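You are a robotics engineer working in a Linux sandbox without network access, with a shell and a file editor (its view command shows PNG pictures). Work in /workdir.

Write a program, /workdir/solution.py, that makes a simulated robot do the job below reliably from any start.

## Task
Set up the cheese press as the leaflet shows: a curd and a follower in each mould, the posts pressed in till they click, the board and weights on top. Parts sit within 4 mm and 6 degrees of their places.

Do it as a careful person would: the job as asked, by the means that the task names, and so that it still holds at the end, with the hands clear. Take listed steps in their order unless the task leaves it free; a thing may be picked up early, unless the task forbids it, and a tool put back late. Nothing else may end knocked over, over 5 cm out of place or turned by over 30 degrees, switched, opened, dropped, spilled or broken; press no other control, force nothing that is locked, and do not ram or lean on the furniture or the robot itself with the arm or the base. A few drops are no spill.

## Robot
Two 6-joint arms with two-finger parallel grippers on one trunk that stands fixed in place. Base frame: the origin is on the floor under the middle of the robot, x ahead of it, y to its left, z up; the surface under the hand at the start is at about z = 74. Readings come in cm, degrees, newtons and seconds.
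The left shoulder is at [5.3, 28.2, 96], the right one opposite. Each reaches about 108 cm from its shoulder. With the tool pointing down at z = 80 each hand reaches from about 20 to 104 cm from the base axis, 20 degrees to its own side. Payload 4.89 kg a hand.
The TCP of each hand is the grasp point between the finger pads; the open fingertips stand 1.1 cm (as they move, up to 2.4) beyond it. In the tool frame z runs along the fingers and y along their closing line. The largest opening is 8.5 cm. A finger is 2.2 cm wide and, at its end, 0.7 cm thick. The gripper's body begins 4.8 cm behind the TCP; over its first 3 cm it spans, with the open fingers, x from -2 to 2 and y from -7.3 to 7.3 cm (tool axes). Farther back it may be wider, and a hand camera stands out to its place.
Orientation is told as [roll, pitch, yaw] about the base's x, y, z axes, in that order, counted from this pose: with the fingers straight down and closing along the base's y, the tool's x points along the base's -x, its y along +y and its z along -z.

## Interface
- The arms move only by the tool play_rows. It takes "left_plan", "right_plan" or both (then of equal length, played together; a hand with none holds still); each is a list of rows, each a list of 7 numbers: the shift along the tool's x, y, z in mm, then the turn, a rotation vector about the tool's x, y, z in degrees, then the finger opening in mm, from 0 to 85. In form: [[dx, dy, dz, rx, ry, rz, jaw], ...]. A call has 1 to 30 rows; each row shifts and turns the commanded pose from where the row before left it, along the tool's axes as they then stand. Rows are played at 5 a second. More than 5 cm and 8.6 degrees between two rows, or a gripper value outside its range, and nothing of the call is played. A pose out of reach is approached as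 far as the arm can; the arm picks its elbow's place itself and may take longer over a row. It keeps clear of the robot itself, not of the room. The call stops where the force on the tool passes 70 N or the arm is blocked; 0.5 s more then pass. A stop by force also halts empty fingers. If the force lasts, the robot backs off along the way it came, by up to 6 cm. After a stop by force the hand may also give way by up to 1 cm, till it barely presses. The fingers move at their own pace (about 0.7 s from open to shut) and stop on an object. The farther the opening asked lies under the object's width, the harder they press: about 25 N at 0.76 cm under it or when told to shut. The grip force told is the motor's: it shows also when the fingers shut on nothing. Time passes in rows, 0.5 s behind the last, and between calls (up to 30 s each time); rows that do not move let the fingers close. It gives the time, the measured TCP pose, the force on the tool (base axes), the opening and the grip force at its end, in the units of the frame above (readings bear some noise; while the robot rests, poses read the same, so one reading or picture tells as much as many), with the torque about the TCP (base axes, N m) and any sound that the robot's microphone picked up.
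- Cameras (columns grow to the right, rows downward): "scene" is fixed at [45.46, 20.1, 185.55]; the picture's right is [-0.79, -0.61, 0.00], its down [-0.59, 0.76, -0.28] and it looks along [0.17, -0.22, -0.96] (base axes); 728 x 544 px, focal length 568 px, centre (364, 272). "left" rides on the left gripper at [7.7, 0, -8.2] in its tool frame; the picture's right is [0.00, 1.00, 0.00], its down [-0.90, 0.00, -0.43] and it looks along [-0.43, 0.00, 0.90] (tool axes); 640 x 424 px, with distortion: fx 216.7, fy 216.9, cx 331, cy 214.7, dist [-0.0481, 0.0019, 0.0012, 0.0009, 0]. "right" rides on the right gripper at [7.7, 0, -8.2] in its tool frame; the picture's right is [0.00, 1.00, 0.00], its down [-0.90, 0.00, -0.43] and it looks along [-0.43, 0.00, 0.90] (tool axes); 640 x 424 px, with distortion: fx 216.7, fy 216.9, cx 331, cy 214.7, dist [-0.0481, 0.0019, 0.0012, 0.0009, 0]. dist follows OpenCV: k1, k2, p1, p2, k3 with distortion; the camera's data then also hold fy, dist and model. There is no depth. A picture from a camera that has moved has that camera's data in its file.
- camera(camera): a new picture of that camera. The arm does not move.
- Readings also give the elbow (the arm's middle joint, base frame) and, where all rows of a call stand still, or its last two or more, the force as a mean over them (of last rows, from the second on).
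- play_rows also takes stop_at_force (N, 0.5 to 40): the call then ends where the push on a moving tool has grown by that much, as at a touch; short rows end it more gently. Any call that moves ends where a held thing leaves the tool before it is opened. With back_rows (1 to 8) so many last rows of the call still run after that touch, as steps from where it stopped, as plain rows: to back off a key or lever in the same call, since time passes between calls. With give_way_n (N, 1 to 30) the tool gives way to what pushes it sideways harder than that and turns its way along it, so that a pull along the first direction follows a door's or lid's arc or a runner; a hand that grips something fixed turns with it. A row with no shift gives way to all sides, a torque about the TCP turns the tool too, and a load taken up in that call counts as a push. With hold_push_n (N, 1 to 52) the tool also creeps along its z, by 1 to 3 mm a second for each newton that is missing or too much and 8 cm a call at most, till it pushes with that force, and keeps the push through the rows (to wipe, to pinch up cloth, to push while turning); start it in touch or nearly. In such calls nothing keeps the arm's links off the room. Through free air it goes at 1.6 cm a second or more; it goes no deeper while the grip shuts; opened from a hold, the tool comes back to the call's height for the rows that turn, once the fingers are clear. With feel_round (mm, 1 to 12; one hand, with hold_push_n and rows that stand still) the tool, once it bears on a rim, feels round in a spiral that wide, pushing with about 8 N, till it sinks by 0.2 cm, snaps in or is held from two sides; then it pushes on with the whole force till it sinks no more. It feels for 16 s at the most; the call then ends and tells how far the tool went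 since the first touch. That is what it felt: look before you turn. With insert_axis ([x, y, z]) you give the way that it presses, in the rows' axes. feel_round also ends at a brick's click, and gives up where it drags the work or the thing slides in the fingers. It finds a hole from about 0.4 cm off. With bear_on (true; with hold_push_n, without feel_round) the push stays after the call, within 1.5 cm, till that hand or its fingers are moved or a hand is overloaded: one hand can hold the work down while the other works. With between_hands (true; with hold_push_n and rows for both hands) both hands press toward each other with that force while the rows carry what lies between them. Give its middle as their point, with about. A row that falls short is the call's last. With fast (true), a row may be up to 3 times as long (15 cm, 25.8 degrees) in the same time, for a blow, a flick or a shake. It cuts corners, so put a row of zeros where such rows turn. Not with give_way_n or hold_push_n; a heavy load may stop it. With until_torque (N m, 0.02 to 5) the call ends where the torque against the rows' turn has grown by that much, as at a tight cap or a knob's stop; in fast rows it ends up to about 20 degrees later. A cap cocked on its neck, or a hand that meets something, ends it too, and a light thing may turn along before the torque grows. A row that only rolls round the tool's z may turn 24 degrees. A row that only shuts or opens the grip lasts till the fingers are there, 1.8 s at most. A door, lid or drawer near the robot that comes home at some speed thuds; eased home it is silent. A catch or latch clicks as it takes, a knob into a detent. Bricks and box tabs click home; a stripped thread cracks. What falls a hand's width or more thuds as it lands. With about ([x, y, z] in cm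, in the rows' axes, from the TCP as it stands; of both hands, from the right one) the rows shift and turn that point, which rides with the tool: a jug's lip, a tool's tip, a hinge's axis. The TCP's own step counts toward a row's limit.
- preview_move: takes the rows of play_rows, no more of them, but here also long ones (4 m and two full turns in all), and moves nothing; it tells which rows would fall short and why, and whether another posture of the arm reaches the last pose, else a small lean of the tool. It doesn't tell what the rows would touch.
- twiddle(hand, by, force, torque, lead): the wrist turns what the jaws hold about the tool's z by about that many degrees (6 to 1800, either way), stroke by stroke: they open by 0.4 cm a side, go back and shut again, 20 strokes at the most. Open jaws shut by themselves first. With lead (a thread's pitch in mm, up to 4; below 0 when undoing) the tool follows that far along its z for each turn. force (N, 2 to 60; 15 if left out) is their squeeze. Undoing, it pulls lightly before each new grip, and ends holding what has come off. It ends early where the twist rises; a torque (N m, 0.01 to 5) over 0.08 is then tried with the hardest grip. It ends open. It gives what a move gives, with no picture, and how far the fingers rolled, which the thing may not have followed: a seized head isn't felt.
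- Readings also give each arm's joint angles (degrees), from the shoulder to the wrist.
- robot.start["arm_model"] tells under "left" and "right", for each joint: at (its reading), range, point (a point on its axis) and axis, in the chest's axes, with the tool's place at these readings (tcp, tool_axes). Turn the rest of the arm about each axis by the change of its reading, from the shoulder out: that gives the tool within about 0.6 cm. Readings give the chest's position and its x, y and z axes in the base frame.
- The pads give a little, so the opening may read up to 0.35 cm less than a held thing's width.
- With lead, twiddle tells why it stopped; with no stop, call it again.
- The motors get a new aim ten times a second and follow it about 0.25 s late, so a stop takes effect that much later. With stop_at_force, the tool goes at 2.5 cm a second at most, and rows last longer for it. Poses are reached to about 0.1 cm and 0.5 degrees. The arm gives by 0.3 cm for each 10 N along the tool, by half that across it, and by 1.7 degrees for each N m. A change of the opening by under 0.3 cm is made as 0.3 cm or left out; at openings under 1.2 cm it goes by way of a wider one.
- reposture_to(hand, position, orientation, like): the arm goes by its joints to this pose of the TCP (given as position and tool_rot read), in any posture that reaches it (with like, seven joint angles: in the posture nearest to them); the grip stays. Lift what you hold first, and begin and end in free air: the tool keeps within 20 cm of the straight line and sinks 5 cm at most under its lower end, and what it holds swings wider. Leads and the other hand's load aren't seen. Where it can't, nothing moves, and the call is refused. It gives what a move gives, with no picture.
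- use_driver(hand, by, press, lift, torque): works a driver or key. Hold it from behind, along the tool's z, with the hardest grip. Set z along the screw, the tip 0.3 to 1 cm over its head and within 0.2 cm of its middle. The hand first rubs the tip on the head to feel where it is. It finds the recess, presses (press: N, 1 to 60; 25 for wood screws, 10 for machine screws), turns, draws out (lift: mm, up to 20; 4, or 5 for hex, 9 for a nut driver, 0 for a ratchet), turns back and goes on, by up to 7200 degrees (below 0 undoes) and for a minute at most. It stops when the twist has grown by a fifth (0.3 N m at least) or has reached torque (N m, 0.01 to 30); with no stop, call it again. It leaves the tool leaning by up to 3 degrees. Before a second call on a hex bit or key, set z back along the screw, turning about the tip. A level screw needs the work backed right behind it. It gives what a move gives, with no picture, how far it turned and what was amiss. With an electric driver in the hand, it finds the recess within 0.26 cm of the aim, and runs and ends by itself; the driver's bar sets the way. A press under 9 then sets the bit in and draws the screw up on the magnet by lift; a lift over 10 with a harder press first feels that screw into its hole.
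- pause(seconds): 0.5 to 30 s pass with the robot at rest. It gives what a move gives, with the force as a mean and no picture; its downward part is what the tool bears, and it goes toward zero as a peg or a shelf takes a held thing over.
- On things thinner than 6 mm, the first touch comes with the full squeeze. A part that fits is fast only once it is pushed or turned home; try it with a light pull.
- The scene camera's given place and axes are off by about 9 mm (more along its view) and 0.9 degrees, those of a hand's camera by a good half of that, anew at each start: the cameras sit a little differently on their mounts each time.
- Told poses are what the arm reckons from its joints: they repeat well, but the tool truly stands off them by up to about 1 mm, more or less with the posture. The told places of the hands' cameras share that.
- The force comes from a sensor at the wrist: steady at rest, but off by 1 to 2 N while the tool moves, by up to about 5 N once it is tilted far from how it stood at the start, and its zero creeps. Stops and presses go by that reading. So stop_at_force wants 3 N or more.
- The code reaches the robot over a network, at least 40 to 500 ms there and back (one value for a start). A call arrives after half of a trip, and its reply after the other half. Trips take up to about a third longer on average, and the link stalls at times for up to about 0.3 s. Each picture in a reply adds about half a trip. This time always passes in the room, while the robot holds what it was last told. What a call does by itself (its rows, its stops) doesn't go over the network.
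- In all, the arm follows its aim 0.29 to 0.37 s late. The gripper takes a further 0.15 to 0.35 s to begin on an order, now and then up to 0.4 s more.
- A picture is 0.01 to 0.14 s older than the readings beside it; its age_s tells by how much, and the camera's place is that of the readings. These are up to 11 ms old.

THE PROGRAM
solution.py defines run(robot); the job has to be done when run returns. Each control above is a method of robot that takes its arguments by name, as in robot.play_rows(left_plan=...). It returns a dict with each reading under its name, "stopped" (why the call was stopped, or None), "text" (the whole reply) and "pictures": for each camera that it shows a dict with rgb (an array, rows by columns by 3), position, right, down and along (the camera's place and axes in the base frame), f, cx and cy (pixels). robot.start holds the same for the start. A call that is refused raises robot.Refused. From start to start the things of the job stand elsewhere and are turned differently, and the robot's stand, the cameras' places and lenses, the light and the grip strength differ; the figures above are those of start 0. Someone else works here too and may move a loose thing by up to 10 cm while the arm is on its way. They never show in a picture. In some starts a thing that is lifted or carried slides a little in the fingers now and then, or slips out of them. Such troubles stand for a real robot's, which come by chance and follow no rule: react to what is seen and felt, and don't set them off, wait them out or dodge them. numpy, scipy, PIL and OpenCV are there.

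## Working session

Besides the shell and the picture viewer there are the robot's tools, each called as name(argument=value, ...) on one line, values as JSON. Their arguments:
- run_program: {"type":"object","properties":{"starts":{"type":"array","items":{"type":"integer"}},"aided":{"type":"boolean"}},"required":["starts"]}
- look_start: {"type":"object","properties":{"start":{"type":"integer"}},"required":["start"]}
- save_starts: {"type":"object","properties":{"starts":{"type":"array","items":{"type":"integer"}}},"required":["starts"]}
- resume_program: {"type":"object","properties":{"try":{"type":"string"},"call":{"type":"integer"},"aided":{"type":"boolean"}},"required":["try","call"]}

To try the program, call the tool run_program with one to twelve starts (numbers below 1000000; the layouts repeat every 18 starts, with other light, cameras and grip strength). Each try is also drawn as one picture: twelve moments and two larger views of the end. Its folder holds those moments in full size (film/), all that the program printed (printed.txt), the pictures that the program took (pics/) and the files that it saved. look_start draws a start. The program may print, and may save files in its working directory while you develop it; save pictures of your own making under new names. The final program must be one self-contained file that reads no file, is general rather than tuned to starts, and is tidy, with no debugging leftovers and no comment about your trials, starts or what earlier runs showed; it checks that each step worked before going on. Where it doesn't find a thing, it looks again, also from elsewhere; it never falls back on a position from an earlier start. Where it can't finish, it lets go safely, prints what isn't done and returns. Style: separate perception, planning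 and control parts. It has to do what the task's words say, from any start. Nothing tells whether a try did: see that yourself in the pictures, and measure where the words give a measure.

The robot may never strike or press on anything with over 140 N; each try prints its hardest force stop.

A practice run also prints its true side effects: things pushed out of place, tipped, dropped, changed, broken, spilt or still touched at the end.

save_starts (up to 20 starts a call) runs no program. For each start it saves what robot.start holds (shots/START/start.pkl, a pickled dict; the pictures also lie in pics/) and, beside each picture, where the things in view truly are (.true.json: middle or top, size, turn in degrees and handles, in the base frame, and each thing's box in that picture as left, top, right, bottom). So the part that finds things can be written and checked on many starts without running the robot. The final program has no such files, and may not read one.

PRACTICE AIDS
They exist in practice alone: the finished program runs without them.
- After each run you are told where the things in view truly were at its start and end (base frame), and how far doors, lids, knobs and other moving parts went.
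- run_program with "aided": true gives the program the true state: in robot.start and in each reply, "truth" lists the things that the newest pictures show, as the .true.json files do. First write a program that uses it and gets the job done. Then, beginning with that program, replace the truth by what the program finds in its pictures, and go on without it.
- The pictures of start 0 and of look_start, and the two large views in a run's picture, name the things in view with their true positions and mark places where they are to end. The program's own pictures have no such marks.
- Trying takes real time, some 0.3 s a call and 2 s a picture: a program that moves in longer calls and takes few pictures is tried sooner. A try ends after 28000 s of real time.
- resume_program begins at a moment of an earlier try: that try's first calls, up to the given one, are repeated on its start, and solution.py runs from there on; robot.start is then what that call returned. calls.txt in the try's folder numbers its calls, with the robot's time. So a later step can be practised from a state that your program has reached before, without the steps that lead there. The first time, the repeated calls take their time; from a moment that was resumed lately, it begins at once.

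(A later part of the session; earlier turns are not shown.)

```bash
cd /workdir && cat src/a_geometry.py src/b_perception.py
```

```text
"""Sets up the cheese press: pan, moulds, curds, followers, posts, board, weights.

Lengths are in cm, angles in degrees, forces in newtons. Poses are 4 x 4 matrices.
The file has five parts: geometry and models, perception, planning, control, the job.
"""
from dataclasses import dataclass, field, replace
from functools import lru_cache
from itertools import chain, islice, product

import cv2
import numpy as np
from scipy.spatial import ConvexHull
from scipy.spatial.transform import Rotation

# =============================================================================
# Geometry and models
# =============================================================================

TABLE_Z = 74.0
UP = np.array([0.0, 0.0, 1.0])
TOOL_DOWN = np.diag([-1.0, 1.0, -1.0, 1.0])


def frame(axes=np.eye(3), origin=(0, 0, 0)):
    pose = np.eye(4)
    pose[:3, :3], pose[:3, 3] = axes, origin
    return pose


def shift(x=0.0, y=0.0, z=0.0):
    return frame(origin=(x, y, z))


def turn(x=0.0, y=0.0, z=0.0):
    return frame(cv2.Rodrigues(np.radians([x, y, z], dtype=float))[0])


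def small_move(step):
    """The pose for a shift and a rotation vector."""
    return shift(*step[:3]) @ turn(*step[3:6])


def inverse(pose):
    return frame(pose[:3, :3].T, -pose[:3, :3].T @ pose[:3, 3])


def apply(pose, points):
    return np.asarray(points, float) @ pose[:3, :3].T + pose[:3, 3]


def rotation_vector(pose):
    return Rotation.from_matrix(pose[:3, :3]).as_rotvec(degrees=True)


def norm(vectors):
    return np.linalg.norm(vectors, axis=-1)


def wrap(angle, period=360.0):
    return (angle + period / 2) % period - period / 2


def heading(pose):
    return np.degrees(np.arctan2(-pose[0, 1], pose[1, 1]))


def tilt(pose):
    return np.degrees(np.arccos(np.clip(pose[2, 2], -1, 1)))


def swing(source, target):
    """The least rotation that takes one unit vector to another."""
    axis = np.cross(source, target)
    angle = np.degrees(np.arctan2(norm(axis), source @ target))
    return turn(*(axis / norm(axis) * angle)) if norm(axis) > 1e-9 else turn(x=angle)


def aligned(period, pose, goal):
    """The goal, spun by whole periods (freely if the period is 0) to be nearest to the pose."""
    relative = inverse(goal) @ pose
    spin = heading(swing(relative[:3, 2], UP) @ relative)
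    return goal @ turn(z=spin - wrap(spin, period) if period else spin)


def circle(radius, z, x=0.0, y=0.0, count=40):
    angle = np.linspace(0, 2 * np.pi, count, endpoint=False)
    return np.c_[x + radius * np.cos(angle), y + radius * np.sin(angle), np.full(count, z)]


def lathe(*profile, x=0.0):
    """The corners of a convex body of revolution, from (radius, height) pairs."""
    return np.vstack([circle(radius, z, x) for radius, z in profile])


def box(xs, ys, zs):
    return np.array([(x, y, z) for x in xs for y in ys for z in zs], float)


def polyline(corners, z, spacing=0.4):
    """Points along a level chain of corners, and for each a step to its right."""
    points, steps = [], []
    for start, end in zip(np.array(corners[:-1], float), np.array(corners[1:], float)):
        length = norm(end - start)
        along = (end - start) / length
        for distance in np.arange(spacing, length - spacing / 2, spacing):
            points.append([*(start + along * distance), z])
            steps.append([along[1], -along[0], 0.0])
    return np.array(points), np.array(steps)


def rectangle(half_x, half_y, z):
    signs = [(-1, -1), (1, -1), (1, 1), (-1, 1), (-1, -1)]
    return polyline([(a * half_x, b * half_y) for a, b in signs], z)


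def opening(radius, z, x=0.0, y=0.0):
    """Points round the rim of a hole, and for each a step into it."""
    points = circle(radius, z, x, y)
    return points, ([x, y, z] - points) / radius


def surface_points(solids, spacing):
    """Points spread over the surfaces of convex pieces, their corners among them."""
    corners, points = np.vstack([s[::4] if len(s) > 30 else s for s in solids]), []
    for solid in solids:
        for triangle in solid[ConvexHull(solid).simplices]:
            count = int(norm(triangle - np.roll(triangle, 1, 0)).max() / spacing * 1.5) + 1
            mix = np.array([(a, b, count - a - b)
                            for a in range(count + 1) for b in range(count + 1 - a)])
            points.append(mix @ triangle / count)
    points = np.vstack(points)
    return np.vstack([corners, points[np.unique(points // spacing, axis=0, return_index=True)[1]]])


@dataclass(eq=False)
class Shape:
    """A rigid part. Its origin is the middle of its underside; z is up when it stands."""
    name: str
    colour: str
    solids: list                                  # convex pieces, as their corners
    rims: list = field(default_factory=list)      # edges of the top face, used for the outline
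    holes: list = field(default_factory=list)     # dark openings in the top face
    period: float = 0.0                           # turn after which it is the same; 0 if round
    foot: float = 0.0                             # height at which the sides under a rim end

    def __post_init__(self):
        self.corners = np.vstack(self.solids)
        self.height = self.corners[:, 2].max()
        self.middle = np.array([0.0, 0.0, self.height / 2])
        self.radius = norm(self.corners[:, :2]).max()
        self.span = norm(self.corners - self.middle).max() + 0.3
        self.faces = [np.unique(ConvexHull(solid).equations.round(4), axis=0)
                      for solid in self.solids]

    def distance(self, points):
        """How far points, given in the shape's frame, lie outside it at the least."""
        return np.min([(points @ f[:, :3].T + f[:, 3]).max(axis=-1) for f in self.faces], axis=0)


BASE_TOP = 3.0
SOCKETS = [(x, y) for x in (-9.8, 9.8) for y in (-4.5, 4.5)]
PAN_FLOOR = 0.4
PAN_WALL_Y = 4.06
RINGS = (-3.85, 3.85)
MOULD_FLOOR = 0.4
DRAIN_ROWS = (1.45, 2.6, 3.75, 4.9)
DRAINS_IN_ROW = 16
TENON = 1.5
BOARD_TOP = 1.4
PEGS = (0.0, -6.1, 6.1)
RACK_TOP = 2.6
RACK_SLOTS = (-7.5, -2.5, 2.5, 7.5)

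BASE = Shape("base", "wood", [box((-12.2, 12.2), (-7, 7), (0, BASE_TOP))],
             rims=[rectangle(12.2, 7, BASE_TOP)],
             holes=[opening(0.65, BASE_TOP, *at) for at in SOCKETS], period=180, foot=0.3)
RAILS = Shape("rails", "brown", [box((-8.7, 8.7), (-5.2, 5.2), (BASE_TOP, BASE_TOP + 0.7))])
PAN = Shape("drip pan", "steel",
            [box((-7.8, 7.8), (-4.2, 4.2), (0, 2)), box((-1.4, 1.4), (-8.8, -4.2), (0, 2))],
            rims=[polyline([(1.4, -8.8), (1.4, -4.2), (7.8, -4.2), (7.8, 4.2), (-7.8, 4.2),
                            (-7.8, -4.2), (-1.4, -4.2), (-1.4, -8.8)], 2.0, 0.3)], period=360)
MOULD = Shape("mould", "white", [lathe((3, 0), (3, 6.6))], holes=[opening(2.78, 6.6)])
CURD = Shape("curd", "cream", [lathe((2.18, 0), (2.45, 0.27), (2.45, 3.73), (2.18, 4))])
FOLLOWER = Shape("follower", "blue", [lathe((2.4, 0), (2.55, 0.15), (2.55, 1.2)),
                                      lathe((1.3, 1.2), (1.3, 5.7), (1.2, 5.8))])
POST = Shape("post", "brown", [lathe((0.8, TENON), (0.8, 15.7), (0.55, 16.1)),
                               lathe((0.45, 0), (0.6, 0.2), (0.6, TENON))])
BOARD = Shape("board", "wood",
              [box((-11.8, 11.8), (-6.4, 6.4), (0, BOARD_TOP))]
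              + [lathe((0.65, BOARD_TOP), (0.65, 4.5), (0.45, 4.8), x=x) for x in PEGS],
              rims=[rectangle(11.8, 6.4, BOARD_TOP)],
              holes=[opening(0.9, BOARD_TOP, *at) for at in SOCKETS], period=180)
PEG_ROW = Shape("pegs", "brown", BOARD.solids[1:], period=180)
WEIGHT = Shape("weight", "iron", [lathe((2.75, 0), (2.75, 2.7))], holes=[opening(0.75, 2.7)])
RACK = Shape("rack", "wood", [box((-10, 10), (-3, 3), (0, RACK_TOP))],
             rims=[rectangle(10, 3, RACK_TOP)], period=180)
LEAFLET = Shape("leaflet", "paper",
                [np.vstack([box((-10.2, 10.2), (-21.1, 21.1), (0, 0.4)),
                            box((4.7,), (-21.1, 21.1), (26.5,))])],
                period=360)
HOLLOW = (PAN, MOULD)
LYING = {POST: 90, MOULD: 90, CURD: 90, WEIGHT: 90, FOLLOWER: 104.6}    # tilt when on its side
STOCK = {BASE: 1, BOARD: 1, RACK: 1, PAN: 1, CURD: 2, MOULD: 2, FOLLOWER: 2, WEIGHT: 3, POST: 4}


def fingertip(width):
    """How far the fingertips stand beyond the TCP at this opening."""
    return np.sqrt(32.66 - (width / 2 - 0.58) ** 2) - 3.28


def gripper_solids(width):
    """The fingers, their links and the palm as convex pieces in the tool frame."""
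    tip, inner = fingertip(width), width / 2
    finger = np.vstack([box((-1.1, 1.1), (inner, inner + 0.75), (tip,)),
                        box((-1.1, 1.1), (inner, inner + 1.5), (tip - 3.0, tip - 3.9))])
    links = np.vstack([box((-1.4, 1.4), (inner + 0.1, inner + 1.6), (tip - 3.9,)),
                       box((-1.9, 1.9), (inner + 0.1, inner + 3.1), (tip - 4.6, tip - 5.6)),
                       box((-1.9, 1.9), (0.6, 6.6), (-7.8,))])
    palm = np.vstack([box((-2, 2), (-2, 2), (-4.8,)), lathe((3.8, -7.8), (3.8, -15))])
    return [finger, finger * [1, -1, 1], links, links * [1, -1, 1], palm]


@lru_cache(maxsize=None)
def gripper_shape(width):
    return Shape("gripper", "iron", gripper_solids(width))


CAMERA_BODY = box((3.5, 10.5), (-2.5, 2.5), (-12.5, -7.0))
CAMERA_EYE = np.array([7.7, 0.0, -8.2])


# =============================================================================
# Perception
# =============================================================================

@dataclass(eq=False)
class Thing:
    shape: Shape
    pose: np.ndarray
    match: float = 0.0      # share of its edges that the last pictures bore out
    shown: float = 0.0      # how many of its edge points they should have shown
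    misses: tuple = ()      # closing lines with which the fingers have failed to take it

    @property
    def middle(self):
        return apply(self.pose, self.shape.middle)

    @property
    def fallen(self):
        return tilt(self.pose) > 5 or self.pose[2, 3] > TABLE_Z + 1.3

    @property
    def refuted(self):
        return self.shown > 40 and self.match < 0.38

    def distance(self, points):
        return self.shape.distance(apply(inverse(self.pose), points))


def ramp(value, low, high):
    return np.clip((value - low) / (high - low), 0, 1)


def greyness(red, blue):
    return ramp(red, 0.07, 0.14) * ramp(red, 0.40, 0.31) * ramp(blue, -0.16, -0.08)


# Each colour as a function of redness, blueness and brightness against the table's green.
COLOURS = {
    "table": lambda r, b, v: ramp(abs(r), 0.12, 0.07) * ramp(abs(b), 0.16, 0.10),
    "wood": lambda r, b, v: ramp(r, 0.10, 0.18) * ramp(b, -0.04, -0.10),
    "brown": lambda r, b, v: ramp(r - b, 0.30, 0.90),
    "deep brown": lambda r, b, v: ramp(r - b, 0.58, 0.80),
    "blue": lambda r, b, v: ramp(b - r, 0.18, 0.45),
    "steel": lambda r, b, v: greyness(r, b) * ramp(b, -0.04, 0.04),
    "white": lambda r, b, v: greyness(r, b) * (0.6 + 0.4 * ramp(v, -0.3, 0.1)),
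    "paper": lambda r, b, v: greyness(r, b + 0.08),
    "cream": lambda r, b, v: (ramp(r, 0.08, 0.16) * ramp(r, 0.42, 0.33) * ramp(b, -0.24, -0.16)
                              * ramp(v - 2 * b, -0.35, -0.05)),
    "iron": lambda r, b, v: ramp(r + b, 0.10, 0.24) * ramp(b, -0.02, 0.06) * ramp(v, 0.0, -0.35),
}
STRICTER = {POST: "deep brown", PEG_ROW: "deep brown"}
# The mix of red, green and blue in which a top face stands out from its surroundings.
CHANNELS = {"wood": (0.8, 0.2, 0.0), "steel": (0.3, 0.0, 0.7)}


def log_colour(rgb):
    level = np.log(cv2.GaussianBlur(rgb.astype(np.float32), (0, 0), 0.8) + 8)
    return np.dstack([level[..., 0] - level[..., 1], level[..., 2] - level[..., 1], level[..., 1]])


def table_colour(colour):
    """The typical colour of the green table top in a picture, or None if little of it shows."""
    red, blue, level = colour[::3, ::3].transpose(2, 0, 1)
    green = (red < -0.13) & (red > -0.6) & (blue > -0.3) & (blue < 0.03) & (level > 3.8)
    return np.median(colour[::3, ::3][green], axis=0) if green.mean() > 0.03 else None


class View:
    """A picture with its camera. mount corrects the camera's told pose."""

    def __init__(self, picture, mount, usual_green=None):
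        left, _, right = np.linalg.svd(np.array([picture[k] for k in ("right", "down", "along")]).T)
        self.told = frame(left @ right, picture["position"])
        self.pose = self.told @ mount
        self.focal = np.array([picture["f"], picture.get("fy", picture["f"])])
        self.centre = np.array([picture["cx"], picture["cy"]]) - 0.5
        self.lens = picture.get("dist", np.zeros(5))
        self.rgb = cv2.GaussianBlur(np.asarray(picture["rgb"], np.float32), (0, 0), 0.6)
        colour = log_colour(np.asarray(picture["rgb"]))
        greens = (table_colour(colour), usual_green, np.median(colour, axis=(0, 1)))
        self.green = next(green for green in greens if green is not None)
        self.colour = colour - self.green
        self.tool = None        # for a hand's camera: the tool's pose
        self.gripper = []       # and the gripper, as a thing that hides others
        self._cues = {}

    def cue(self, colour):
        """For each pixel, how well it fits this colour (0 to 1)."""
        if colour not in self._cues:
            self._cues[colour] = COLOURS[colour](*self.colour.transpose(2, 0, 1)).astype(np.float32)
        return self._cues[colour]

    def project(self, points):
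        local = apply(inverse(self.pose), points)
        depth = np.maximum(local[..., 2], 0.01)
        x, y = local[..., 0] / depth, local[..., 1] / depth
        k1, k2, p1, p2, k3 = self.lens
        r2 = np.minimum(x * x + y * y, 6.0)
        gain = 1 + r2 * (k1 + r2 * (k2 + r2 * k3)) + np.clip(2 * (p1 * y + p2 * x), -0.1, 0.1)
        return np.stack([x * gain + p2 * r2, y * gain + p1 * r2], -1) * self.focal + self.centre

    def holds(self, pixels, border=3):
        return np.all((pixels > border) & (pixels < np.array(self.rgb.shape[1::-1]) - border), -1)

    def hidden(self, points, things):
        """Which points lie behind or in any of the things."""
        eye, hidden = self.pose[:3, 3], np.zeros(len(points), bool)
        sights = (points - eye) / norm(points - eye)[:, None]
        for thing in things:
            way = thing.middle - eye
            near = ~hidden & (way @ way - (sights @ way) ** 2 < thing.shape.span ** 2)
            if near.any():
                start, ends = (apply(inverse(thing.pose), at) for at in (eye, points[near]))
                hidden[near] = np.any([pierces(start, ends, faces, 0.12)
                                       for faces in thing.shape.faces], axis=0)
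        return hidden

    def sees(self, points, others):
        """Which points lie in the picture, hidden neither by the gripper nor by other things."""
        seen = self.holds(self.project(points))
        seen[seen] = ~self.hidden(points[seen], [*self.gripper, *others])
        return seen


def sample(image, pixels):
    pixels = np.clip(pixels, -9999, 9999).astype(np.float32)
    return cv2.remap(image, pixels[..., 0], pixels[..., 1], cv2.INTER_LINEAR,
< truncated lines 359-873 >
...f shape.rims and tilt(guess.pose) > 90 else guess
                   for guess in guesses]
        rough = [fit(nearest_views(views, guess.middle), guess, known, ANYHOW,
                     WIDER if shape.rims else WIDE) for guess in guesses]
        return max((fit(views, way, known, ANYHOW, (6, 5) + NARROW)
                    for thing in sorted(rough, key=lambda thing: -thing.match)[:3]
                    for way in (thing, upended(thing))), key=merit)

    known = known + [Thing(RAILS, thing.pose) for thing in known
                     if thing.shape is BASE and shape in (POST, BOARD)]
    found = [fit(nearest_views(views, thing.middle), thing, known, reaches=NARROW)
             for thing in search(views[0], shape, table, known)[:3] if shape is not POST]
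    if max(map(merit, found), default=0) < 0.8:
        random = np.random.default_rng(0)
        for guesses in chain(guess_poses(views, shape, table, known), [[]] * 8):
            leads = sorted(found, key=merit)[-3:]
            if guesses or leads:
                found.append(best_of(guesses or [shaken(lead, random) for lead in leads * 4]))
                if merit(found[-1]) > 0.75:
                    break
    best = max(found, key=merit, default=None)
    if best is None or merit(best) < 0.45:
        return None
    if shape in (POST, MOULD) and tilt(best.pose) > 0.1:
        return right_way_round(views, best, known)
    return upended(best) if shape in (CURD, WEIGHT) and tilt(best.pose) > 90 else best


def gap_to_front(views, base):
    """The base's pose, turned so that the gap between its rails lies on its -y side."""
    def rail_contrast(side):
        grid = np.stack(np.meshgrid(np.linspace(-1.2, 1.2, 7), side * np.linspace(3.4, 6.2, 15),
                                    [BASE_TOP + 0.3]), axis=-1)[:, :, 0]
        points = apply(base.pose, grid)
        profiles = [sample(view.rgb, view.project(points)).mean(axis=(1, 2))
                    for view in views if view.sees(points.reshape(-1, 3), []).all()]
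        return np.median([(np.linspace(p[0], p[-1], 15) - p).max() for p in profiles] or [0])
    return base.pose if rail_contrast(1) > rail_contrast(-1) else base.pose @ turn(z=180)


def best_fit(views, thing, others, ways):
    """Fits a thing in ever freer ways, each of which has to be clearly better to count."""
    best = fit(views, thing, others, *ways[0])
    for way in ways[1:]:
        if best.match < 0.8:
            other = fit(views, best, without(thing, others), *way)
            best = other if other.match > best.match + 0.12 + 3 / (other.shown + 1) else best
    return best


def locate(views, thing, others):
    """A thing's pose in close views, at or near where it was thought to be."""
    return best_fit(views, thing, others,
                    [(ON_TABLE, NARROW), (ON_TABLE, WIDE), (ON_TABLE, WIDER), (ANYHOW, WIDE)])


def slide_in_fingers(view, thing, others):
    """How far a held thing has sunk, judged by those of its edges that this would move."""
    def merit(depth):
        edges = measure_edges(view, thing.shape, shift(z=-depth) @ thing.pose, others, 2)
        telling = np.minimum(abs(edges.gains[:, 2]) / 8, 1) ** 2
        return (telling @ edges.hits) / max(telling @ edges.visible, 3) + 0.2 * (abs(depth) < 0.2)
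    depths = np.arange(-0.35, 2.2, 0.07)
    depth = depths[np.convolve(list(map(merit, depths)), [1, 2, 3, 2, 1], "same").argmax()]
    return depth if abs(depth) > 0.25 else 0.0


def squashed(load):
    """The shape of a held part: the fingers flatten a curd a little."""
    if load.shape is not CURD:
        return load.shape
    across = load.pose[1, :3]
    return replace(CURD, solids=[CURD.corners - 0.06 * np.outer(CURD.corners @ across, across)])


def locate_held(view, load, pads, others):
    """The pose in the tool frame of what the fingers hold. A post's slide does not show."""
    thing, pivot = Thing(squashed(load), view.tool @ load.pose), view.tool @ pads
    if load.shape is not POST:
        thing.pose = shift(z=-slide_in_fingers(view, thing, others)) @ thing.pose
    spread = (0.1, 0.1, 0.02, 0.5, 0.5, {BOARD: 5, PAN: 1}.get(load.shape, 0.01))
    found = fit([view], thing, others, spread, WIDE if load.shape is BOARD else NARROW, pivot)
    if found.match < 0.5:
        swivelled = [Thing(thing.shape, pivot @ turn(y=angle) @ inverse(pads) @ load.pose)
                     for angle in range(-24, 25, 6)]
        other = max((fit([view], guess, others, (0.1, 0.1, 0.1, 0.5, 5, spread[5]), WIDE, pivot)
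                     for guess in swivelled), key=lambda guess: guess.match)
        found = other if other.match > max(found.match + 0.25, 0.6) else found
    return replace(found, shape=load.shape, pose=inverse(view.tool) @ found.pose)


def is_gone(view, thing, others):
    """Whether the view shows that a thing is no longer at its place."""
    own, green = (colour_share(view, thing, others, colour) for colour in (None, "table"))
    if own is None or (own > 0.25 and green < 0.25):
        return False
    return fit([view], thing, others, reaches=NARROW).match < 0.4


def looks_empty(view, mould):
    """Whether a mould is dark and colourless where a curd's top should be; None if hidden."""
    eye = apply(inverse(mould.pose), view.pose[:3, 3])
    top = np.vstack([circle(radius, MOULD_FLOOR + CURD.height) for radius in (0.6, 1.2, 1.8)])
    mouth = top + (eye - top) * (MOULD.height - top[0, 2]) / (eye[2] - top[0, 2])
    top = top[(norm(mouth[:, :2]) < 2.5) & view.sees(apply(mould.pose, top), [])]
    if len(top) < 15:
        return None
    inside, rim = (np.median(sample(view.colour, view.project(apply(mould.pose, points))[None]), 1)
                   for points in (top, circle(2.89, MOULD.height)))
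    _, yellower, darker = (rim - inside)[0]
    return bool(yellower < 0.09 and darker > 0.8)


@dataclass(eq=False)
class Seat:
    """A place for a part, in the frame of the part that gives it its position."""
    shape: Shape
    offset: np.ndarray
    entry: float = 0.0          # how far above the seat the part first meets its guides
    support: "Seat" = None
    thing: Thing = None

    @property
    def pose(self):
        return self.offset if self.support is None else self.support.thing.pose @ self.offset

    def holds(self, thing):
        error = inverse(self.pose) @ thing.pose
        corners = apply(error, self.shape.corners[self.shape.corners[:, 2] == 0])
        play = 0.9 if self.shape is POST else 0.4       # an upright post that low is in its socket
        return (norm(error[:2, 3]) < play and corners[:, 2].max() < 0.35 and tilt(error) < 5
                and abs(wrap(heading(error), self.shape.period or 1)) < 5)

    def inspect(self, views, others):
        """The part as the views show it at this seat (or None), and whether it sits right."""
        thing = Thing(self.shape, self.pose)
        if self.shape is CURD and self.support is not None:
            return (None, False) if looks_empty(views[0], self.support.thing) else (thing, True)
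        found = locate(views, thing, others)
        if self.shape is PAN or len(views) > 1:
            free = fit(views, found, others, ANYHOW)
            found = found if self.holds(free) else free
        if found.match < 0.4:
            return None, False
        return found, self.support is None or self.holds(found)


def press_seats(base):
    """The seats of the press in the leaflet's order, the far ones of each kind first."""
    def remoteness(spot):
        return -norm(apply(base.thing.pose, [*spot, 0])[:2])

    pan = Seat(PAN, shift(z=BASE_TOP), 0.6, base)
    rings = sorted(((x, 0) for x in RINGS), key=remoteness)
    moulds = [Seat(MOULD, shift(*at, PAN_FLOOR), PAN.height - PAN_FLOOR, pan) for at in rings]
    fillings = [Seat(shape, shift(z=z), MOULD.height - z, mould) for shape, z in (
        (CURD, MOULD_FLOOR), (FOLLOWER, MOULD_FLOOR + CURD.height)) for mould in moulds]
    posts = [Seat(POST, shift(*at, BASE_TOP - TENON), TENON, base)
             for at in sorted(SOCKETS, key=remoteness)]
    stack = BASE_TOP + PAN_FLOOR + MOULD_FLOOR + CURD.height + FOLLOWER.height
    board = Seat(BOARD, shift(z=stack), BASE_TOP - TENON + POST.height - stack, base)
    weights = [Seat(WEIGHT, shift(x, 0, BOARD_TOP), BOARD.height - BOARD_TOP, board) for x in PEGS]
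    return [pan] + moulds + fillings + posts + [board] + weights


class Bench:
    """What is known of the table and the things on it."""

    def __init__(self, view):
        self.table = find_table(view)
        leaflet = find_leaflet(view, self.table)
        self.things = [leaflet] if leaflet else []
        self.base = Seat(BASE, np.eye(4))
        self.seats = []
        self.add_standing(view)

    def loose(self, *shapes):
        seated = [seat.thing for seat in self.seats]
        return [thing for thing in self.things if thing.shape in shapes and thing not in seated]

    def due(self):
        """The vacant seats of the kind that is next."""
        vacant = [seat for seat in self.seats if seat.thing is None]
        return [seat for seat in vacant if seat.shape is vacant[0].shape]

    def missing(self):
        return [shape for shape, count in STOCK.items()
                if sum(thing.shape is shape for thing in self.things) < count]

    def move(self, thing, pose):
        """Notes a new pose for a thing and for all that stands on it."""
        change = pose @ inverse(thing.pose)
        for seat in self.seats:
            if seat.thing is not None and seat.support.thing is thing:
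                self.move(seat.thing, change @ seat.thing.pose)
        thing.pose = pose

    def drop_gone(self, view):
        """Forgets the loose parts that have left their places, and returns them."""
        parts = self.loose(*(seat.shape for seat in self.seats))
        gone = [thing for thing in parts if is_gone(view, thing, self.things)]
        self.things = [thing for thing in self.things if thing not in gone]
        return gone

    def add_standing(self, view):
        """Adds those of the missing things that stand in the view, the plainest first."""
        for least in (0.65, 0.35):
            found = [thing for shape in self.missing() if shape is not POST
                     for thing in search(view, shape, self.table, self.things)]
            for thing in sorted(found, key=lambda thing: -thing.match):
                if (thing.match > least and thing.shape in self.missing()
                        and not any(clash(thing, other) for other in self.things)):
                    self.add(thing)

    def add(self, thing):
        self.things.append(thing)
        if thing.shape is BASE:
            self.base.thing = thing
        if thing.shape is RACK and not any(other.shape is POST for other in self.things):
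            self.things += [Thing(POST, thing.pose @ shift(x, 0, RACK_TOP - TENON))
                            for x in RACK_SLOTS]

    def review(self, views):
        """Corrects the map from views from all round, and finds the parts that are missing."""
        for thing in self.loose(BASE, *(seat.shape for seat in self.seats)):
            found = locate(nearest_views(views, thing.middle), thing, self.things)
            if found.match > 0.5:
                self.move(thing, found.pose)
            elif found.refuted and thing.shape is not BASE:
                self.things.remove(thing)
        for seat in self.due():
            for thing in self.loose(seat.shape):
                if norm(thing.pose[:3, 3] - seat.pose[:3, 3]) < 1.5:
                    found, right = seat.inspect(nearest_views(views, thing.middle),
                                                without(thing, self.things))
                    if right:
                        seat.thing, thing.pose = thing, found.pose
        for shape in self.missing():
            while shape in self.missing() and self.add_stray(views, shape):
                pass

    def add_stray(self, views, shape):
        """Adds a part wherever it has got to, be it into a seat; tells whether it was found."""
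        due = [seat for seat in self.due() if seat.shape is shape]
        thing = None
        for seat in due if shape is CURD else ():
            verdicts = [looks_empty(view, seat.support.thing) for view in views]
            if verdicts.count(False) > verdicts.count(True):
                thing = Thing(CURD, seat.pose)
        stray = find_stray(views, shape, self.table, self.things)
        if stray is not None and not (thing and clash(thing, stray)):
            thing = stray
        if thing is None:
            return False
        self.add(thing)
        for seat in due:
            if seat.holds(thing):
                seat.thing = thing
        return True

    def follow_base(self, view):
        """Finds the base again if a view from afar shows that it was moved."""
        base = self.base.thing
        if base is None or not fit([view], base, self.things, reaches=NARROW[2:]).refuted:
            return
        others = [thing for thing in self.loose(*STOCK) if thing is not base]
        for found in search(view, BASE, self.table, others, around=base.middle)[:1]:
            self.move(base, aligned(BASE.period, base.pose, found.pose))

    def refit(self, view, seat, held=()):
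        """Corrects the press's pose from a close view; tells whether it is still about there."""
        fits = []
        for support in dict.fromkeys((self.base, seat.support)):
            freer = (ON_TABLE, WIDE) if support is self.base else (NUDGED, WIDE[1:])
            fits.append(best_fit([view], support.thing, [*self.things, *held],
                                 [(NUDGED, NARROW[2:]), freer]))
            if fits[-1].match > 0.5:
                self.move(support.thing, fits[-1].pose)
        return any(found.match > 0.5 for found in fits) or not any(found.refuted for found in fits)

    def free_spots(self, view, thing):
        """Places on the bare table where a thing could be set down, turned in various ways."""
        chart = Chart(view, self.table.min(0), self.table.max(0), TABLE_Z)
        bare = (chart.cue("table") > 0.3) | (cv2.dilate(chart.draw([thing]), np.ones((7, 7))) > 0)
        bare = cv2.morphologyEx(bare.astype(np.uint8), cv2.MORPH_CLOSE, np.ones((3, 3)))
        bare = cv2.erode(bare * chart.fill(self.table), np.ones((9, 9)), borderValue=0)
        ways = [turn(z=angle) for angle in np.arange(0, thing.shape.period or 1, 30)]
        if tilt(thing.pose) > 45 and thing.shape in LYING:
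            lying = [turn(z=angle) @ turn(y=LYING[thing.shape]) for angle in range(0, 360, 90)]
            ways = lying if thing.shape is POST else ways + lying
        spots = [resting(thing.shape, attitude, at)
                 for at in chart.points[::16, ::16][bare[::16, ::16] > 0] for attitude in ways]
        return [pose for pose in spots if bare[chart.draw([Thing(thing.shape, pose)]) > 0].all()]
```

```bash
cd /workdir && sed -n 120,400p src/b_perception.py
```

```text
        seen = self.holds(self.project(points))
        seen[seen] = ~self.hidden(points[seen], [*self.gripper, *others])
        return seen


def sample(image, pixels):
    pixels = np.clip(pixels, -9999, 9999).astype(np.float32)
    return cv2.remap(image, pixels[..., 0], pixels[..., 1], cv2.INTER_LINEAR,
                     borderMode=cv2.BORDER_REPLICATE)


def pierces(eye, ends, faces, margin):
    """Which lines of sight pass through a convex piece before they get to their ends."""
    start = faces[:, :3] @ eye + faces[:, 3] - margin
    rate = (ends - eye) @ faces[:, :3].T + 1e-12
    crossing = -start / rate
    enter = np.where(rate < 0, crossing, 0).max(axis=1)
    leave = np.where(rate > 0, crossing, 1).min(axis=1)
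    return np.maximum(enter, 0) < np.minimum(leave, 1 - 3 * abs(margin) / norm(ends - eye))


def silhouette(view, solid, pose):
    """Points on the outline of a convex piece, with the outward directions in the picture."""
    pixels = view.project(apply(pose, solid))
    hull = cv2.convexHull(np.clip(pixels, -2000, 2000).astype(np.float32), returnPoints=False)[:, 0]
    hull = np.append(hull, hull[0])
    sides = np.diff(pixels[hull], axis=0)
    run = np.append(0, np.cumsum(norm(sides) + 1e-9))
    at = np.linspace(0, run[-1], int(np.clip(run[-1] / 2.5, 8, 200)), endpoint=False)
    side = np.searchsorted(run, at, "right") - 1
    share = (at - run[side]) / np.diff(run)[side]
    depth = np.maximum(apply(inverse(view.pose) @ pose, solid)[hull, 2], 0.01)
    share = (share * depth[side] / (share * depth[side] + (1 - share) * depth[side + 1]))[:, None]
    points = solid[hull[side]] * (1 - share) + solid[hull[side + 1]] * share
    return points, sides[side, ::-1] * [1, -1] / np.diff(run)[side, None]


def top_edge(view, edge, pose):
    """Outward directions in the picture for an edge of the top face, and a weight for each."""
    points, steps = edge
    pixels = view.project(apply(pose, points))
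    along = view.project(apply(pose, points + 0.01 * np.cross(UP, steps))) - pixels
    across = view.project(apply(pose, points + 0.01 * steps)) - pixels
    normals = along[:, ::-1] * [1, -1] / (norm(along)[:, None] + 1e-12)
    spacing = norm(along) * 100 * norm(points[1] - points[0])
    return normals * np.sign((normals * across).sum(1))[:, None], np.minimum(spacing / 2, 1)


def model_edges(view, shape, pose):
    """The edges that a shape shows: points, directions, weights, and which are top edges."""
    eye = apply(inverse(pose), view.pose[:3, 3])
    found = []
    if not shape.rims:
        for index, solid in enumerate(shape.solids):
            points, normals = silhouette(view, solid, pose)
            found.append((points, normals, np.ones(len(points)), False, index))
    for edge in shape.rims + shape.holes:
        normals, weights = top_edge(view, edge, pose)
        sight = eye - edge[0]
        weights *= sight[:, 2] > 0.15 * norm(sight)
        if any(edge is rim for rim in shape.rims) and shape.colour == "wood":
            feet = edge[0] * [1, 1, 0] + shape.foot * UP
            low, high = view.project(apply(pose, [feet, edge[0]]))
            flank = ((low - high) * normals).sum(1)
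            found.append((feet, normals, weights * (flank > 0.2) * ramp(flank, 14, 5), False, 0))
            weights *= np.where((flank > 0.2) & (flank < 3.5), 0.1, 1)    # two edges blur into one
        found.append((edge[0], normals, weights, True, 0))
    for points, _, weights, _, own in found:
        for index, faces in enumerate(shape.faces):
            if index != own:
                weights *= ~pierces(eye, points, faces, -0.02)
                if not shape.rims:
                    weights *= ~pierces(eye, 2 * points - eye, faces, -0.02)
    points, normals, weights = (np.concatenate([part[k] for part in found]) for k in range(3))
    on_top = np.concatenate([np.full(len(part[0]), part[3]) for part in found])
    return points, normals, weights, on_top


def find_edges(view, shape, pixels, normals, on_top, reach):
    """Searches along each direction for the shape's edge; gives its offset and its strength."""
    offsets = np.arange(-reach - 2, reach + 2.1, 0.5)
    lines = pixels[:, None] + offsets[:, None] * normals[:, None]
    aside = (normals[:, ::-1] * [1, -1])[:, None]
    rgb = sum(sample(view.rgb, lines + k * aside) for k in (-1, 0, 1)) / 3
    cue = sample(view.cue(shape.colour), lines)
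    drop = (rgb[:, 3:-5] - rgb[:, 5:-3]) / (rgb.mean(axis=(1, 2), keepdims=True) + 30)
    inside, outside = np.maximum(cue[:, :-8], cue[:, 2:-6]), cue[:, 8:]
    top = on_top[:, None]
    channel = CHANNELS.get(shape.colour, (0.33, 0.34, 0.33))
    slope = np.where(top, np.maximum(drop @ channel, 0), norm(drop) / 1.5)
    strength = slope * np.where(top, 0.3 + 0.7 * inside, inside * (1 - 0.75 * outside))
    offsets = offsets[4:-4]
    peak = np.zeros_like(slope, bool)
    peak[:, 1:-1] = (slope[:, 1:-1] >= slope[:, :-2]) & (slope[:, 1:-1] > slope[:, 2:])
    merit = np.sqrt(strength) * peak * np.exp(-0.5 * (offsets / reach) ** 2)
    rows, best = np.arange(len(pixels)), np.clip(merit.argmax(1), 1, len(offsets) - 2)
    before, at, after = (slope[rows, best + k] for k in (-1, 0, 1))
    fine = np.clip(0.25 * (after - before) / (2 * at - before - after + 1e-9), -0.25, 0.25)
    return offsets[best] + fine, ramp(strength[rows, best] * peak[rows, best], 0.004, 0.02)


@dataclass
class Edges:
    """A thing's edges as measured in one view."""
    points: np.ndarray      # on the model, in the base frame
    gains: np.ndarray       # pixels that the model's edge moves for each cm
    offsets: np.ndarray     # pixels from the model's edge to the picture's
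    visible: np.ndarray     # the weight that each point would have if its edge were plain
    weights: np.ndarray

    @property
    def hits(self):
        return self.weights * ramp(abs(self.offsets), 1.6, 0.8)

    def slopes(self, pivot):
        """How the edges move as the thing shifts along and turns about the pivot's axes."""
        lever = np.cross(self.points - pivot[:3, 3], self.gains)
        return np.c_[self.gains @ pivot[:3, :3], np.radians(lever @ pivot[:3, :3])]

    def trust(self, reach):
        return self.weights / (1 + (self.offsets / (0.3 * reach)) ** 2) ** 2


def measure_edges(view, shape, pose, others, reach):
    points, normals, weights, on_top = model_edges(view, shape, pose)
    points = apply(pose, points)
    weights = weights * view.sees(points, others)
    pixels = view.project(points)
    offsets, strength = find_edges(view, shape, pixels, normals, on_top, reach)
    gains = np.stack([((view.project(points + step) - pixels) * normals).sum(1) * 100
                      for step in np.eye(3) * 0.01], axis=1)
    return Edges(points, gains, offsets, weights, weights * strength)


def borne_out(measured):
    """The share of the expected edges that the pictures show at their places."""
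    hits = sum(edges.hits.sum() for edges in measured)
    return hits / max(sum(edges.visible.sum() for edges in measured), 12.0)


def without(thing, things):
    return [other for other in things if other is not thing]


ON_TABLE = (3, 3, 0.001, 0.01, 0.01, 10)
NUDGED = (0.2, 0.2, 0.001, 0.01, 0.01, 1)
ANYHOW = (3, 3, 1, 15, 15, 15)
FIXED = (0.01,) * 6
NARROW = (4, 3, 2, 2)
WIDE = (10, 7, 5) + NARROW[1:]
WIDER = (20, 16, 12) + WIDE
WIDEST = (36, 30, 24) + WIDER


def fit(views, thing, others=(), spread=ON_TABLE, reaches=WIDE, pivot=None):
    """Fits a thing's pose to the edges in the views and returns it as a new Thing.

    spread tells how far it may be off along and about the pivot's axes.
    """
    pivot = shift(*thing.middle) if pivot is None else pivot
    others = without(thing, others)
    stiffness, step, pose = np.diag(1 / np.square(spread)), np.zeros(6), thing.pose
    for reach in reaches:
        normal, pull = stiffness.copy(), -stiffness @ step
        for view in views:
            edges = measure_edges(view, thing.shape, pose, others, reach)
            slopes = edges.slopes(pivot @ shift(*step[:3]))
            weighted = slopes.T * edges.trust(reach) / (0.5 * reach) ** 2
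            normal += weighted @ slopes
            pull += weighted @ edges.offsets
        step += np.linalg.solve(normal, pull)
        pose = pivot @ small_move(step) @ inverse(pivot) @ thing.pose
    measured = [measure_edges(view, thing.shape, pose, others, 2) for view in views]
    return Thing(thing.shape, pose, borne_out(measured), sum(e.visible.sum() for e in measured))


def fit_mount(views, things, others, spread, reaches):
    """Fits how a camera sits on its mount, along with the poses of the things that it saw.

    Corrects the views, and returns the mount, the things, and how well each view agrees.
    """
    mount, poses = inverse(views[0].told) @ views[0].pose, [thing.pose for thing in things]
    stiffness = np.diag(1 / np.square([0.7] * 6 + list(spread) * len(things)))
    total = np.r_[mount[:3, 3], rotation_vector(mount), np.zeros(6 * len(things))]
    for reach in reaches:
        normal, pull, agreement = stiffness.copy(), -stiffness @ total, []
        for view in views:
            measured = [measure_edges(view, thing.shape, pose, others, reach)
                        for thing, pose in zip(things, poses)]
            agreement.append(borne_out(measured))
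            for index, edges in enumerate(measured):
                slopes = np.zeros((len(edges.points), len(total)))
                slopes[:, :6] = -edges.slopes(view.pose)
                slopes[:, 6 * index + 6:6 * index + 12] = edges.slopes(shift(*poses[index][:3, 3]))
                weighted = slopes.T * edges.trust(reach) / (0.5 * reach) ** 2
                normal += weighted @ slopes
                pull += weighted @ edges.offsets
        steps = np.linalg.solve(normal, pull).reshape(-1, 6)
        total += steps.ravel()
        mount = mount @ small_move(steps[0])
        poses = [frame((turn(*step[3:]) @ pose)[:3, :3], pose[:3, 3] + step[:3])
                 for pose, step in zip(poses, steps[1:])]
        for view in views:
            view.pose = view.told @ mount
    return mount, [Thing(t.shape, pose) for t, pose in zip(things, poses)], agreement


@lru_cache(maxsize=None)
def inner_points(shape):
    """Points spread through a shape's inside."""
    points = np.random.default_rng(0).uniform(shape.corners.min(0), shape.corners.max(0), (900, 3))
    return points[shape.distance(points) < -0.15][:120]


def colour_share(view, thing, others, colour=None):
    """The share of a thing that shows in its own or the given colour; None if mostly hidden."""
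    points = apply(thing.pose, inner_points(thing.shape))
    seen = view.sees(points, without(thing, others))
    if seen.mean() < 0.4:
        return None
    cue = view.cue(colour or thing.shape.colour)
    return float(sample(cue, view.project(points[seen])[None]).mean())


class Chart:
    """A view redrawn as a map of a level plane."""
    CELL = 0.3

    def __init__(self, view, low, high, z):
        self.view, self.low, self.z = view, np.asarray(low, float), z
        xs, ys = (np.arange(a, b, self.CELL) for a, b in zip(low, high))
        self.points = np.stack(np.meshgrid(xs, ys, [z]), axis=-1)[:, :, 0]
        self.pixels = view.project(self.points)
        self.seen = view.holds(self.pixels, 0)

    def cue(self, colour):
        return sample(self.view.cue(colour), self.pixels) * self.seen

    def fill(self, outline):
        return cv2.fillConvexPoly(np.zeros(self.seen.shape, np.uint8),
                                  ((outline - self.low) / self.CELL).astype(np.int32), 1)

    def cells(self, points):
        """The cells behind which these points appear."""
        eye = self.view.pose[:3, 3]
        scale = (eye[2] - self.z) / np.maximum(eye[2] - points[..., 2:], 0.5)
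        return (eye[:2] + (points[..., :2] - eye[:2]) * scale - self.low) / self.CELL

    def draw(self, things, size=None, corner=(0, 0)):
        image = np.zeros(self.seen.shape if size is None else size, np.uint8)
        for thing in things:
            for solid in thing.shape.solids:
                cells = (self.cells(apply(thing.pose, solid)) - corner) * 8
                cv2.fillConvexPoly(image, cv2.convexHull(cells.astype(np.int32)), 1, shift=3)
        return image

    def slide(self, cue, thing, reach):
        """Slides the thing's silhouette over the cue; gives the best overlap and that pose."""
        cells, room = self.cells(apply(thing.pose, thing.shape.corners)), int(reach / self.CELL)
        corner = np.floor(cells.min(0)).astype(int) - 4
        size = np.minimum(np.ceil(cells.max(0)).astype(int) + 5 - corner, 300)
        inside = self.draw([thing], size[::-1], corner)
        band = cv2.dilate(inside, cv2.getStructuringElement(cv2.MORPH_ELLIPSE, (7, 7))) - inside
        template = (inside / max(inside.sum(), 1) - 0.6 * band / max(band.sum(), 1))
        move = np.float32([[1, 0, room - corner[0]], [0, 1, room - corner[1]]])
        window = cv2.warpAffine(cue, move, tuple(int(n) for n in size + 2 * room))
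        _, score, _, at = cv2.minMaxLoc(
            cv2.matchTemplate(window, template.astype(np.float32), cv2.TM_CCORR))
        return score, shift(*(np.array(at) - room) * self.CELL) @ thing.pose


def find_table(view):
    """The corners of the table top's outline."""
    chart = Chart(view, (10, -110), (160, 110), TABLE_Z)
    green = cv2.morphologyEx((chart.cue("table") > 0.5).astype(np.uint8), cv2.MORPH_OPEN,
                             np.ones((5, 5), np.uint8))
    _, labels, stats, _ = cv2.connectedComponentsWithStats(cv2.dilate(green, np.ones((7, 7))))
    areas = stats[1:, cv2.CC_STAT_AREA]
    large = np.isin(labels, 1 + np.flatnonzero(areas > 0.15 * areas.max())) & (green > 0)
    return cv2.convexHull(chart.points[large][:, :2].astype(np.float32))[:, 0]
```

```bash
cd /workdir && sed -n 400,650p src/b_perception.py
```

```text
def inset(outline, point):
    """How far a point lies inside an outline."""
    return cv2.pointPolygonTest(outline, (float(point[0]), float(point[1])), True)


def resting(shape, attitude, at=(0, 0)):
    """The pose in which a shape lies on the table so turned, with its middle over a point."""
    middle = apply(attitude, shape.middle)
    lowest = apply(attitude, shape.corners)[:, 2].min()
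    return shift(at[0] - middle[0], at[1] - middle[1], TABLE_Z - lowest) @ attitude


def find_leaflet(view, table):
    """The leaflet's stand, found by the patch of the table that it hides; or None."""
    chart = Chart(view, table.min(0), table.max(0), TABLE_Z)
    cue = (chart.cue("paper") - chart.cue("table")) * chart.fill(table)
    column, row = cv2.minMaxLoc(cv2.GaussianBlur(cue, (0, 0), 6 / chart.CELL))[3]
    at, yaw = chart.points[row, column], 0
    for reach, step in ((18, 8), (6, 2), (2, 0.5)):
        overlap, pose = max(
            (chart.slide(cue, Thing(LEAFLET, resting(LEAFLET, turn(z=yaw + k * step), at)), reach)
             for k in range(-5, 6)), key=lambda guess: guess[0])
        at, yaw = pose[:3, 3], heading(pose)
    return Thing(LEAFLET, pose, overlap) if overlap > 0.4 else None


def distinct(things, least, points=None):
    """The things, best first, without those that lie within a distance of a better one."""
    kept = []
    for thing in sorted(things, key=lambda thing: -thing.match):
        marks = thing.shape.corners if points is None else points
        poses = [aligned(thing.shape.period, thing.pose, other.pose) for other in kept]
        if all(norm(apply(pose, marks) - apply(thing.pose, marks)).max() > least for pose in poses):
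            kept.append(thing)
    return kept


def search(view, shape, table, known, around=None):
    """All places where the view shows this shape standing on the table, best first."""
    low, high = (table.min(0) - 8, table.max(0) + 8) if around is None else (
        around[:2] - 16 - shape.radius, around[:2] + 16 + shape.radius)
    chart = Chart(view, low, high, TABLE_Z + min(shape.height / 2, 3))
    on_table = chart.fill(table)
    cue = (chart.cue(shape.colour) * (1 - chart.draw(known + view.gripper))
           * cv2.dilate(on_table, np.ones((9, 9))))
    girth, reach = min(np.ptp(shape.solids[0], axis=0)[:2]), 0.6 * shape.radius
    mass = cv2.GaussianBlur(cue * on_table, (0, 0), 0.25 * girth / chart.CELL)
    found = []
    for _ in range(8 if shape.period else 60):
        _, most, _, cell = cv2.minMaxLoc(mass)
        if most < 0.4:
            break
        cv2.circle(mass, cell, int(1.4 * reach / chart.CELL), 0, -1)
        guesses = [Thing(shape, resting(shape, turn(z=angle), chart.points[cell[::-1]]))
                   for angle in np.arange(0, shape.period or 1, 5)]
        overlap, pose = max((chart.slide(cue, guess, reach) for guess in guesses),
                            key=lambda slid: slid[0])
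        if overlap > 0.3:
            thing = fit([view], Thing(shape, pose), known, reaches=(6, 4, 3, 2))
            thing.match *= np.sqrt(overlap * (colour_share(view, thing, known) or 0))
            found += [thing] if inset(table, thing.middle) > -1 else []
    return distinct(found, 0.8 * girth, shape.middle)


def find_by_outline(view, thing, reach=12):
    """Where near its place a large thing's silhouette fits best. A rough camera pose will do."""
    room = reach + thing.shape.radius + 3
    chart = Chart(view, thing.middle[:2] - room, thing.middle[:2] + room, thing.middle[2])
    cue = chart.cue(thing.shape.colour) - 0.3 * chart.cue("table")
    overlap, pose = max((chart.slide(cue, Thing(thing.shape, thing.pose @ turn(z=angle)), reach)
                         for angle in range(-60, 61, 2)), key=lambda slid: slid[0])
    return Thing(thing.shape, pose, overlap)


def evidence(view, points, shape, table, known):
    """How much a view speaks for a new thing of this shape at each point, and how much against.

    Its colour says nothing before the floor, the leaflet or a known thing that looks alike.
    """
    eye, sides = view.pose[:3, 3], ConvexHull(table).equations
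    behind = eye + (points - eye) * (eye[2] - TABLE_Z) / np.maximum(eye[2] - points[:, 2:], 0.5)
    alike = [thing for thing in known if thing.shape.colour in (shape.colour, "paper")]
    unlike = [thing for thing in known if thing not in alike and thing.shape is not BASE]
    telling = ((behind[:, :2] @ sides[:, :2].T + sides[:, 2]).max(1) < 0) & (
        ~view.hidden(behind, alike) | (view.hidden(behind, unlike) & (shape is BOARD)))
    pixels = np.rint(view.project(points)).astype(int)
    seen = view.sees(points, known)
    cue = view.cue(STRICTER.get(shape, shape.colour))[pixels[:, 1] * seen, pixels[:, 0] * seen]
    return seen * cue * telling, seen * (1 - cue)


def likely_places(views, shape, table, known, count=10):
    """Points above the table at which the views agree best on something new of a shape's colour."""
    low, high = np.append(table.min(0), TABLE_Z + 0.8), np.append(table.max(0), TABLE_Z + 24)
    cell = 0.6 if shape in (POST, PEG_ROW) else 1.0
    grid = np.stack(np.meshgrid(*map(np.arange, low, high, [cell] * 3), indexing="ij"), axis=-1)
    columns, colour = grid.reshape(-1, grid.shape[2], 3), STRICTER.get(shape, shape.colour)
    votes = sum(sample(view.cue(colour), view.project(columns)) > 0.5 for view in views)
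    points = columns[votes > 1]
    for thing in known:
        near = norm(points - thing.middle) < thing.shape.span
        points = np.vstack([points[~near], points[near][thing.distance(points[near]) > 0.4]])
    support, denial = np.sum([evidence(view, points, shape, table, known) for view in views], 0)
    values = support / (support + denial + 1)
    for _ in range(count):
        if values.max(initial=0) > 0.4:
            place = points[values.argmax()]
            values *= norm(points - place) > max(5, shape.span)
            yield place


@lru_cache(maxsize=None)
def skin(shape):
    """Points spread over a shape's surface, counted from its middle, and their normals."""
    area = sum(ConvexHull(solid).area for solid in shape.solids)
    points = surface_points(shape.solids, np.sqrt(area / 220))
    normals = np.stack([shape.distance(points + step) - shape.distance(points - step)
                        for step in 0.1 * np.eye(3)], axis=1)
    return points - shape.middle, normals / np.maximum(norm(normals), 0.1)[:, None]


def cover(views, shape, place, table, known, count=32):
    """Poses near a place in which a shape covers most of what is new in the views, best first."""
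    charts = [Chart(view, place[:2] - 2.5 * shape.span, place[:2] + 2.5 * shape.span, place[2])
              for view in views]
    maps = [np.float32(evidence(chart.view, chart.points.reshape(-1, 3), shape, table, known))
            .reshape(2, *chart.seen.shape) for chart in charts]

    def covered(turns, middles, blur):
        points, normals = (part @ turns.swapaxes(1, 2) for part in skin(shape))
        points, total = points + middles[:, None], 0.0
        for chart, (support, denial) in zip(charts, maps):
            gain = cv2.GaussianBlur(support - ramp(blur, 0.5, 0.1) * denial, (0, 0),
                                    blur / chart.CELL)
            sights = chart.view.pose[:3, 3] - middles
            facing = np.maximum(normals @ (sights / norm(sights)[:, None])[..., None], 0)[..., 0]
            total += (facing * sample(gain, chart.cells(points))).mean(1)
        return total - 0.05 * np.maximum(TABLE_Z - blur - points[..., 2].min(1), 0)

    random, tries = np.random.default_rng(0), np.linspace(0, 1, 10)
    turns, middles = Rotation.random(count, random_state=0).as_matrix(), np.tile(place, (count, 1))
    freedom = np.linspace(0.1, 2, count * len(tries))[:, None]
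    for size in np.geomspace(0.5 * shape.span, 0.15, 45):
        steps = (random.normal(0, size, (count, len(tries), 6)) * tries[:, None]).reshape(-1, 6)
        nudges = Rotation.from_rotvec(steps[:, 3:] * freedom / shape.span).as_matrix()
        turns = nudges @ turns.repeat(len(tries), axis=0)
        middles = middles.repeat(len(tries), axis=0) + steps[:, :3]
        scores = covered(turns, middles, size / 3)
        best = scores.reshape(count, -1).argmax(1) + np.arange(count) * len(tries)
        turns, middles, scores = turns[best], middles[best], scores[best]
    return distinct([Thing(shape, frame(*pose) @ shift(*-shape.middle), score)
                     for *pose, score in zip(turns, middles, scores)], 0.25 * shape.span)


def upended(thing):
    body = inner_points(thing.shape)[:, 2].mean() if thing.shape.period else thing.shape.middle[2]
    return Thing(thing.shape, thing.pose @ shift(z=2 * body) @ turn(y=180))


def shaken(thing, random):
    span = thing.shape.span
    step = small_move(random.normal(0, [0.12 * span] * 3 + [170 / span] * 3))
    return Thing(thing.shape, shift(*thing.middle) @ step @ shift(*-thing.middle) @ thing.pose)


def ends_borne_out(view, thing, others):
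    """How well a view bears out the outline of a thing's two ends."""
    edges = measure_edges(view, thing.shape, thing.pose, others, 2)
    ends = abs((edges.points - thing.middle) @ thing.pose[:3, 2]) > thing.shape.height / 3
    return ends @ (edges.weights * np.exp(-2 * edges.offsets ** 2) - 0.35 * edges.visible)


def holes_borne_out(view, mould, others):
    """How plainly a view shows a mould's staggered rows of drain holes at their heights."""
    outward, sight = circle(1, 0, count=8 * DRAINS_IN_ROW), view.pose[:3, 3] - mould.middle
    facing = ramp(outward @ mould.pose[:3, :3].T @ sight / norm(sight), 0.3, 0.6)
    rows = apply(mould.pose, [MOULD.radius * outward + z * UP for z in DRAIN_ROWS])
    level = sample(view.colour, view.project(rows))[..., 2]
    dip = np.clip((np.roll(level, 4, 1) + np.roll(level, -4, 1)) / 2 - level, -0.15, 0.15)
    seen = view.sees(rows.reshape(-1, 3), others).reshape(dip.shape)
    row, column = np.indices(dip.shape)
    return abs((dip * facing * seen * np.exp(1j * np.pi * (row + column / 4))).sum())


def right_way_round(views, thing, others):
    """Fits a thing anew with either end first, and keeps the way that the views bear out."""
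    others = without(thing, others)
    ways = (thing, upended(thing)) if thing.shape in (POST, MOULD) else (thing,)
    shifts = np.arange(-2, 2.1, 0.5) if thing.shape is POST else (0.0,)
    agreement = holes_borne_out if thing.shape is MOULD else ends_borne_out
    return max((fit(views, Thing(way.shape, way.pose @ shift(z=z)), others, ANYHOW, (5,) + NARROW)
                for way in ways for z in shifts),
               key=lambda guess: sum(agreement(view, guess, others) for view in views))


def clash(one, other):
    """Whether the middle of either thing lies well inside the other."""
    return any(b.distance(apply(a.pose, inner_points(a.shape).mean(0))) < -0.45
               for a, b in ((one, other), (other, one)))


def has_room(thing, others):
    """Whether a thing can be where it is, neither in the table nor in something solid."""
    points = apply(thing.pose, inner_points(thing.shape))
    solid = [other for other in others if other.shape not in HOLLOW or other.shape is thing.shape]
    return (points[:, 2].min() > TABLE_Z - 0.3
            and all((other.distance(points) < -0.1).mean() < 0.12 for other in solid))


def nearest_views(views, point):
    return sorted(views, key=lambda view: norm(view.pose[:2, 3] - point[:2]))[:5]


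def guess_poses(views, shape, table, known):
    """Groups of guesses at a stray part's pose, one group for each of the likeliest places."""
    if shape is BOARD:
        for guesses in islice(guess_poses(views, PEG_ROW, table, known), 2):
            yield [Thing(BOARD, way.pose) for pegs in guesses for way in (pegs, upended(pegs))
                   if tilt(way.pose) < 90]
    groups = {}
    for place in likely_places(views, shape, table, known):
        best, *others = cover(nearest_views(views, place), shape, place, table, known)[:12]
        upright = swing(best.pose[:3, 2], UP) @ frame(best.pose[:3, :3]) @ shift(*-shape.middle)
        groups[best] = [best, *others, *(Thing(shape, shift(*middle) @ upright)
                                         for middle in np.linspace(place, best.middle, 3))]
    yield from (groups[best] for best in distinct(groups, 2.5, shape.middle)[:4])


def find_stray(views, shape, table, known):
    """A part that may stand, lie or lean anywhere, from views from all round; or None."""
    @lru_cache(maxsize=None)
    def merit(thing):
        shares = [colour_share(view, thing, known) for view in views]
        shares = [share for share in shares if share is not None]
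        level = abs(thing.pose[2, 3] - TABLE_Z) + tilt(thing.pose) < 0.1
        colour = np.sqrt(np.sum(shares) / (len(shares) + 0.3))
        return has_room(thing, known) * (thing.match + 0.08 * level) * colour

    def best_of(guesses):
        """Fits the guesses in the nearest views and the best few, either way up, in all."""
        guesses = [upended(guess) if shape.rims and tilt(guess.pose) > 90 else guess
                   for guess in guesses]
        rough = [fit(nearest_views(views, guess.middle), guess, known, ANYHOW,
                     WIDER if shape.rims else WIDE) for guess in guesses]
        return max((fit(views, way, known, ANYHOW, (6, 5) + NARROW)
                    for thing in sorted(rough, key=lambda thing: -thing.match)[:3]
                    for way in (thing, upended(thing))), key=merit)

    known = known + [Thing(RAILS, thing.pose) for thing in known
```

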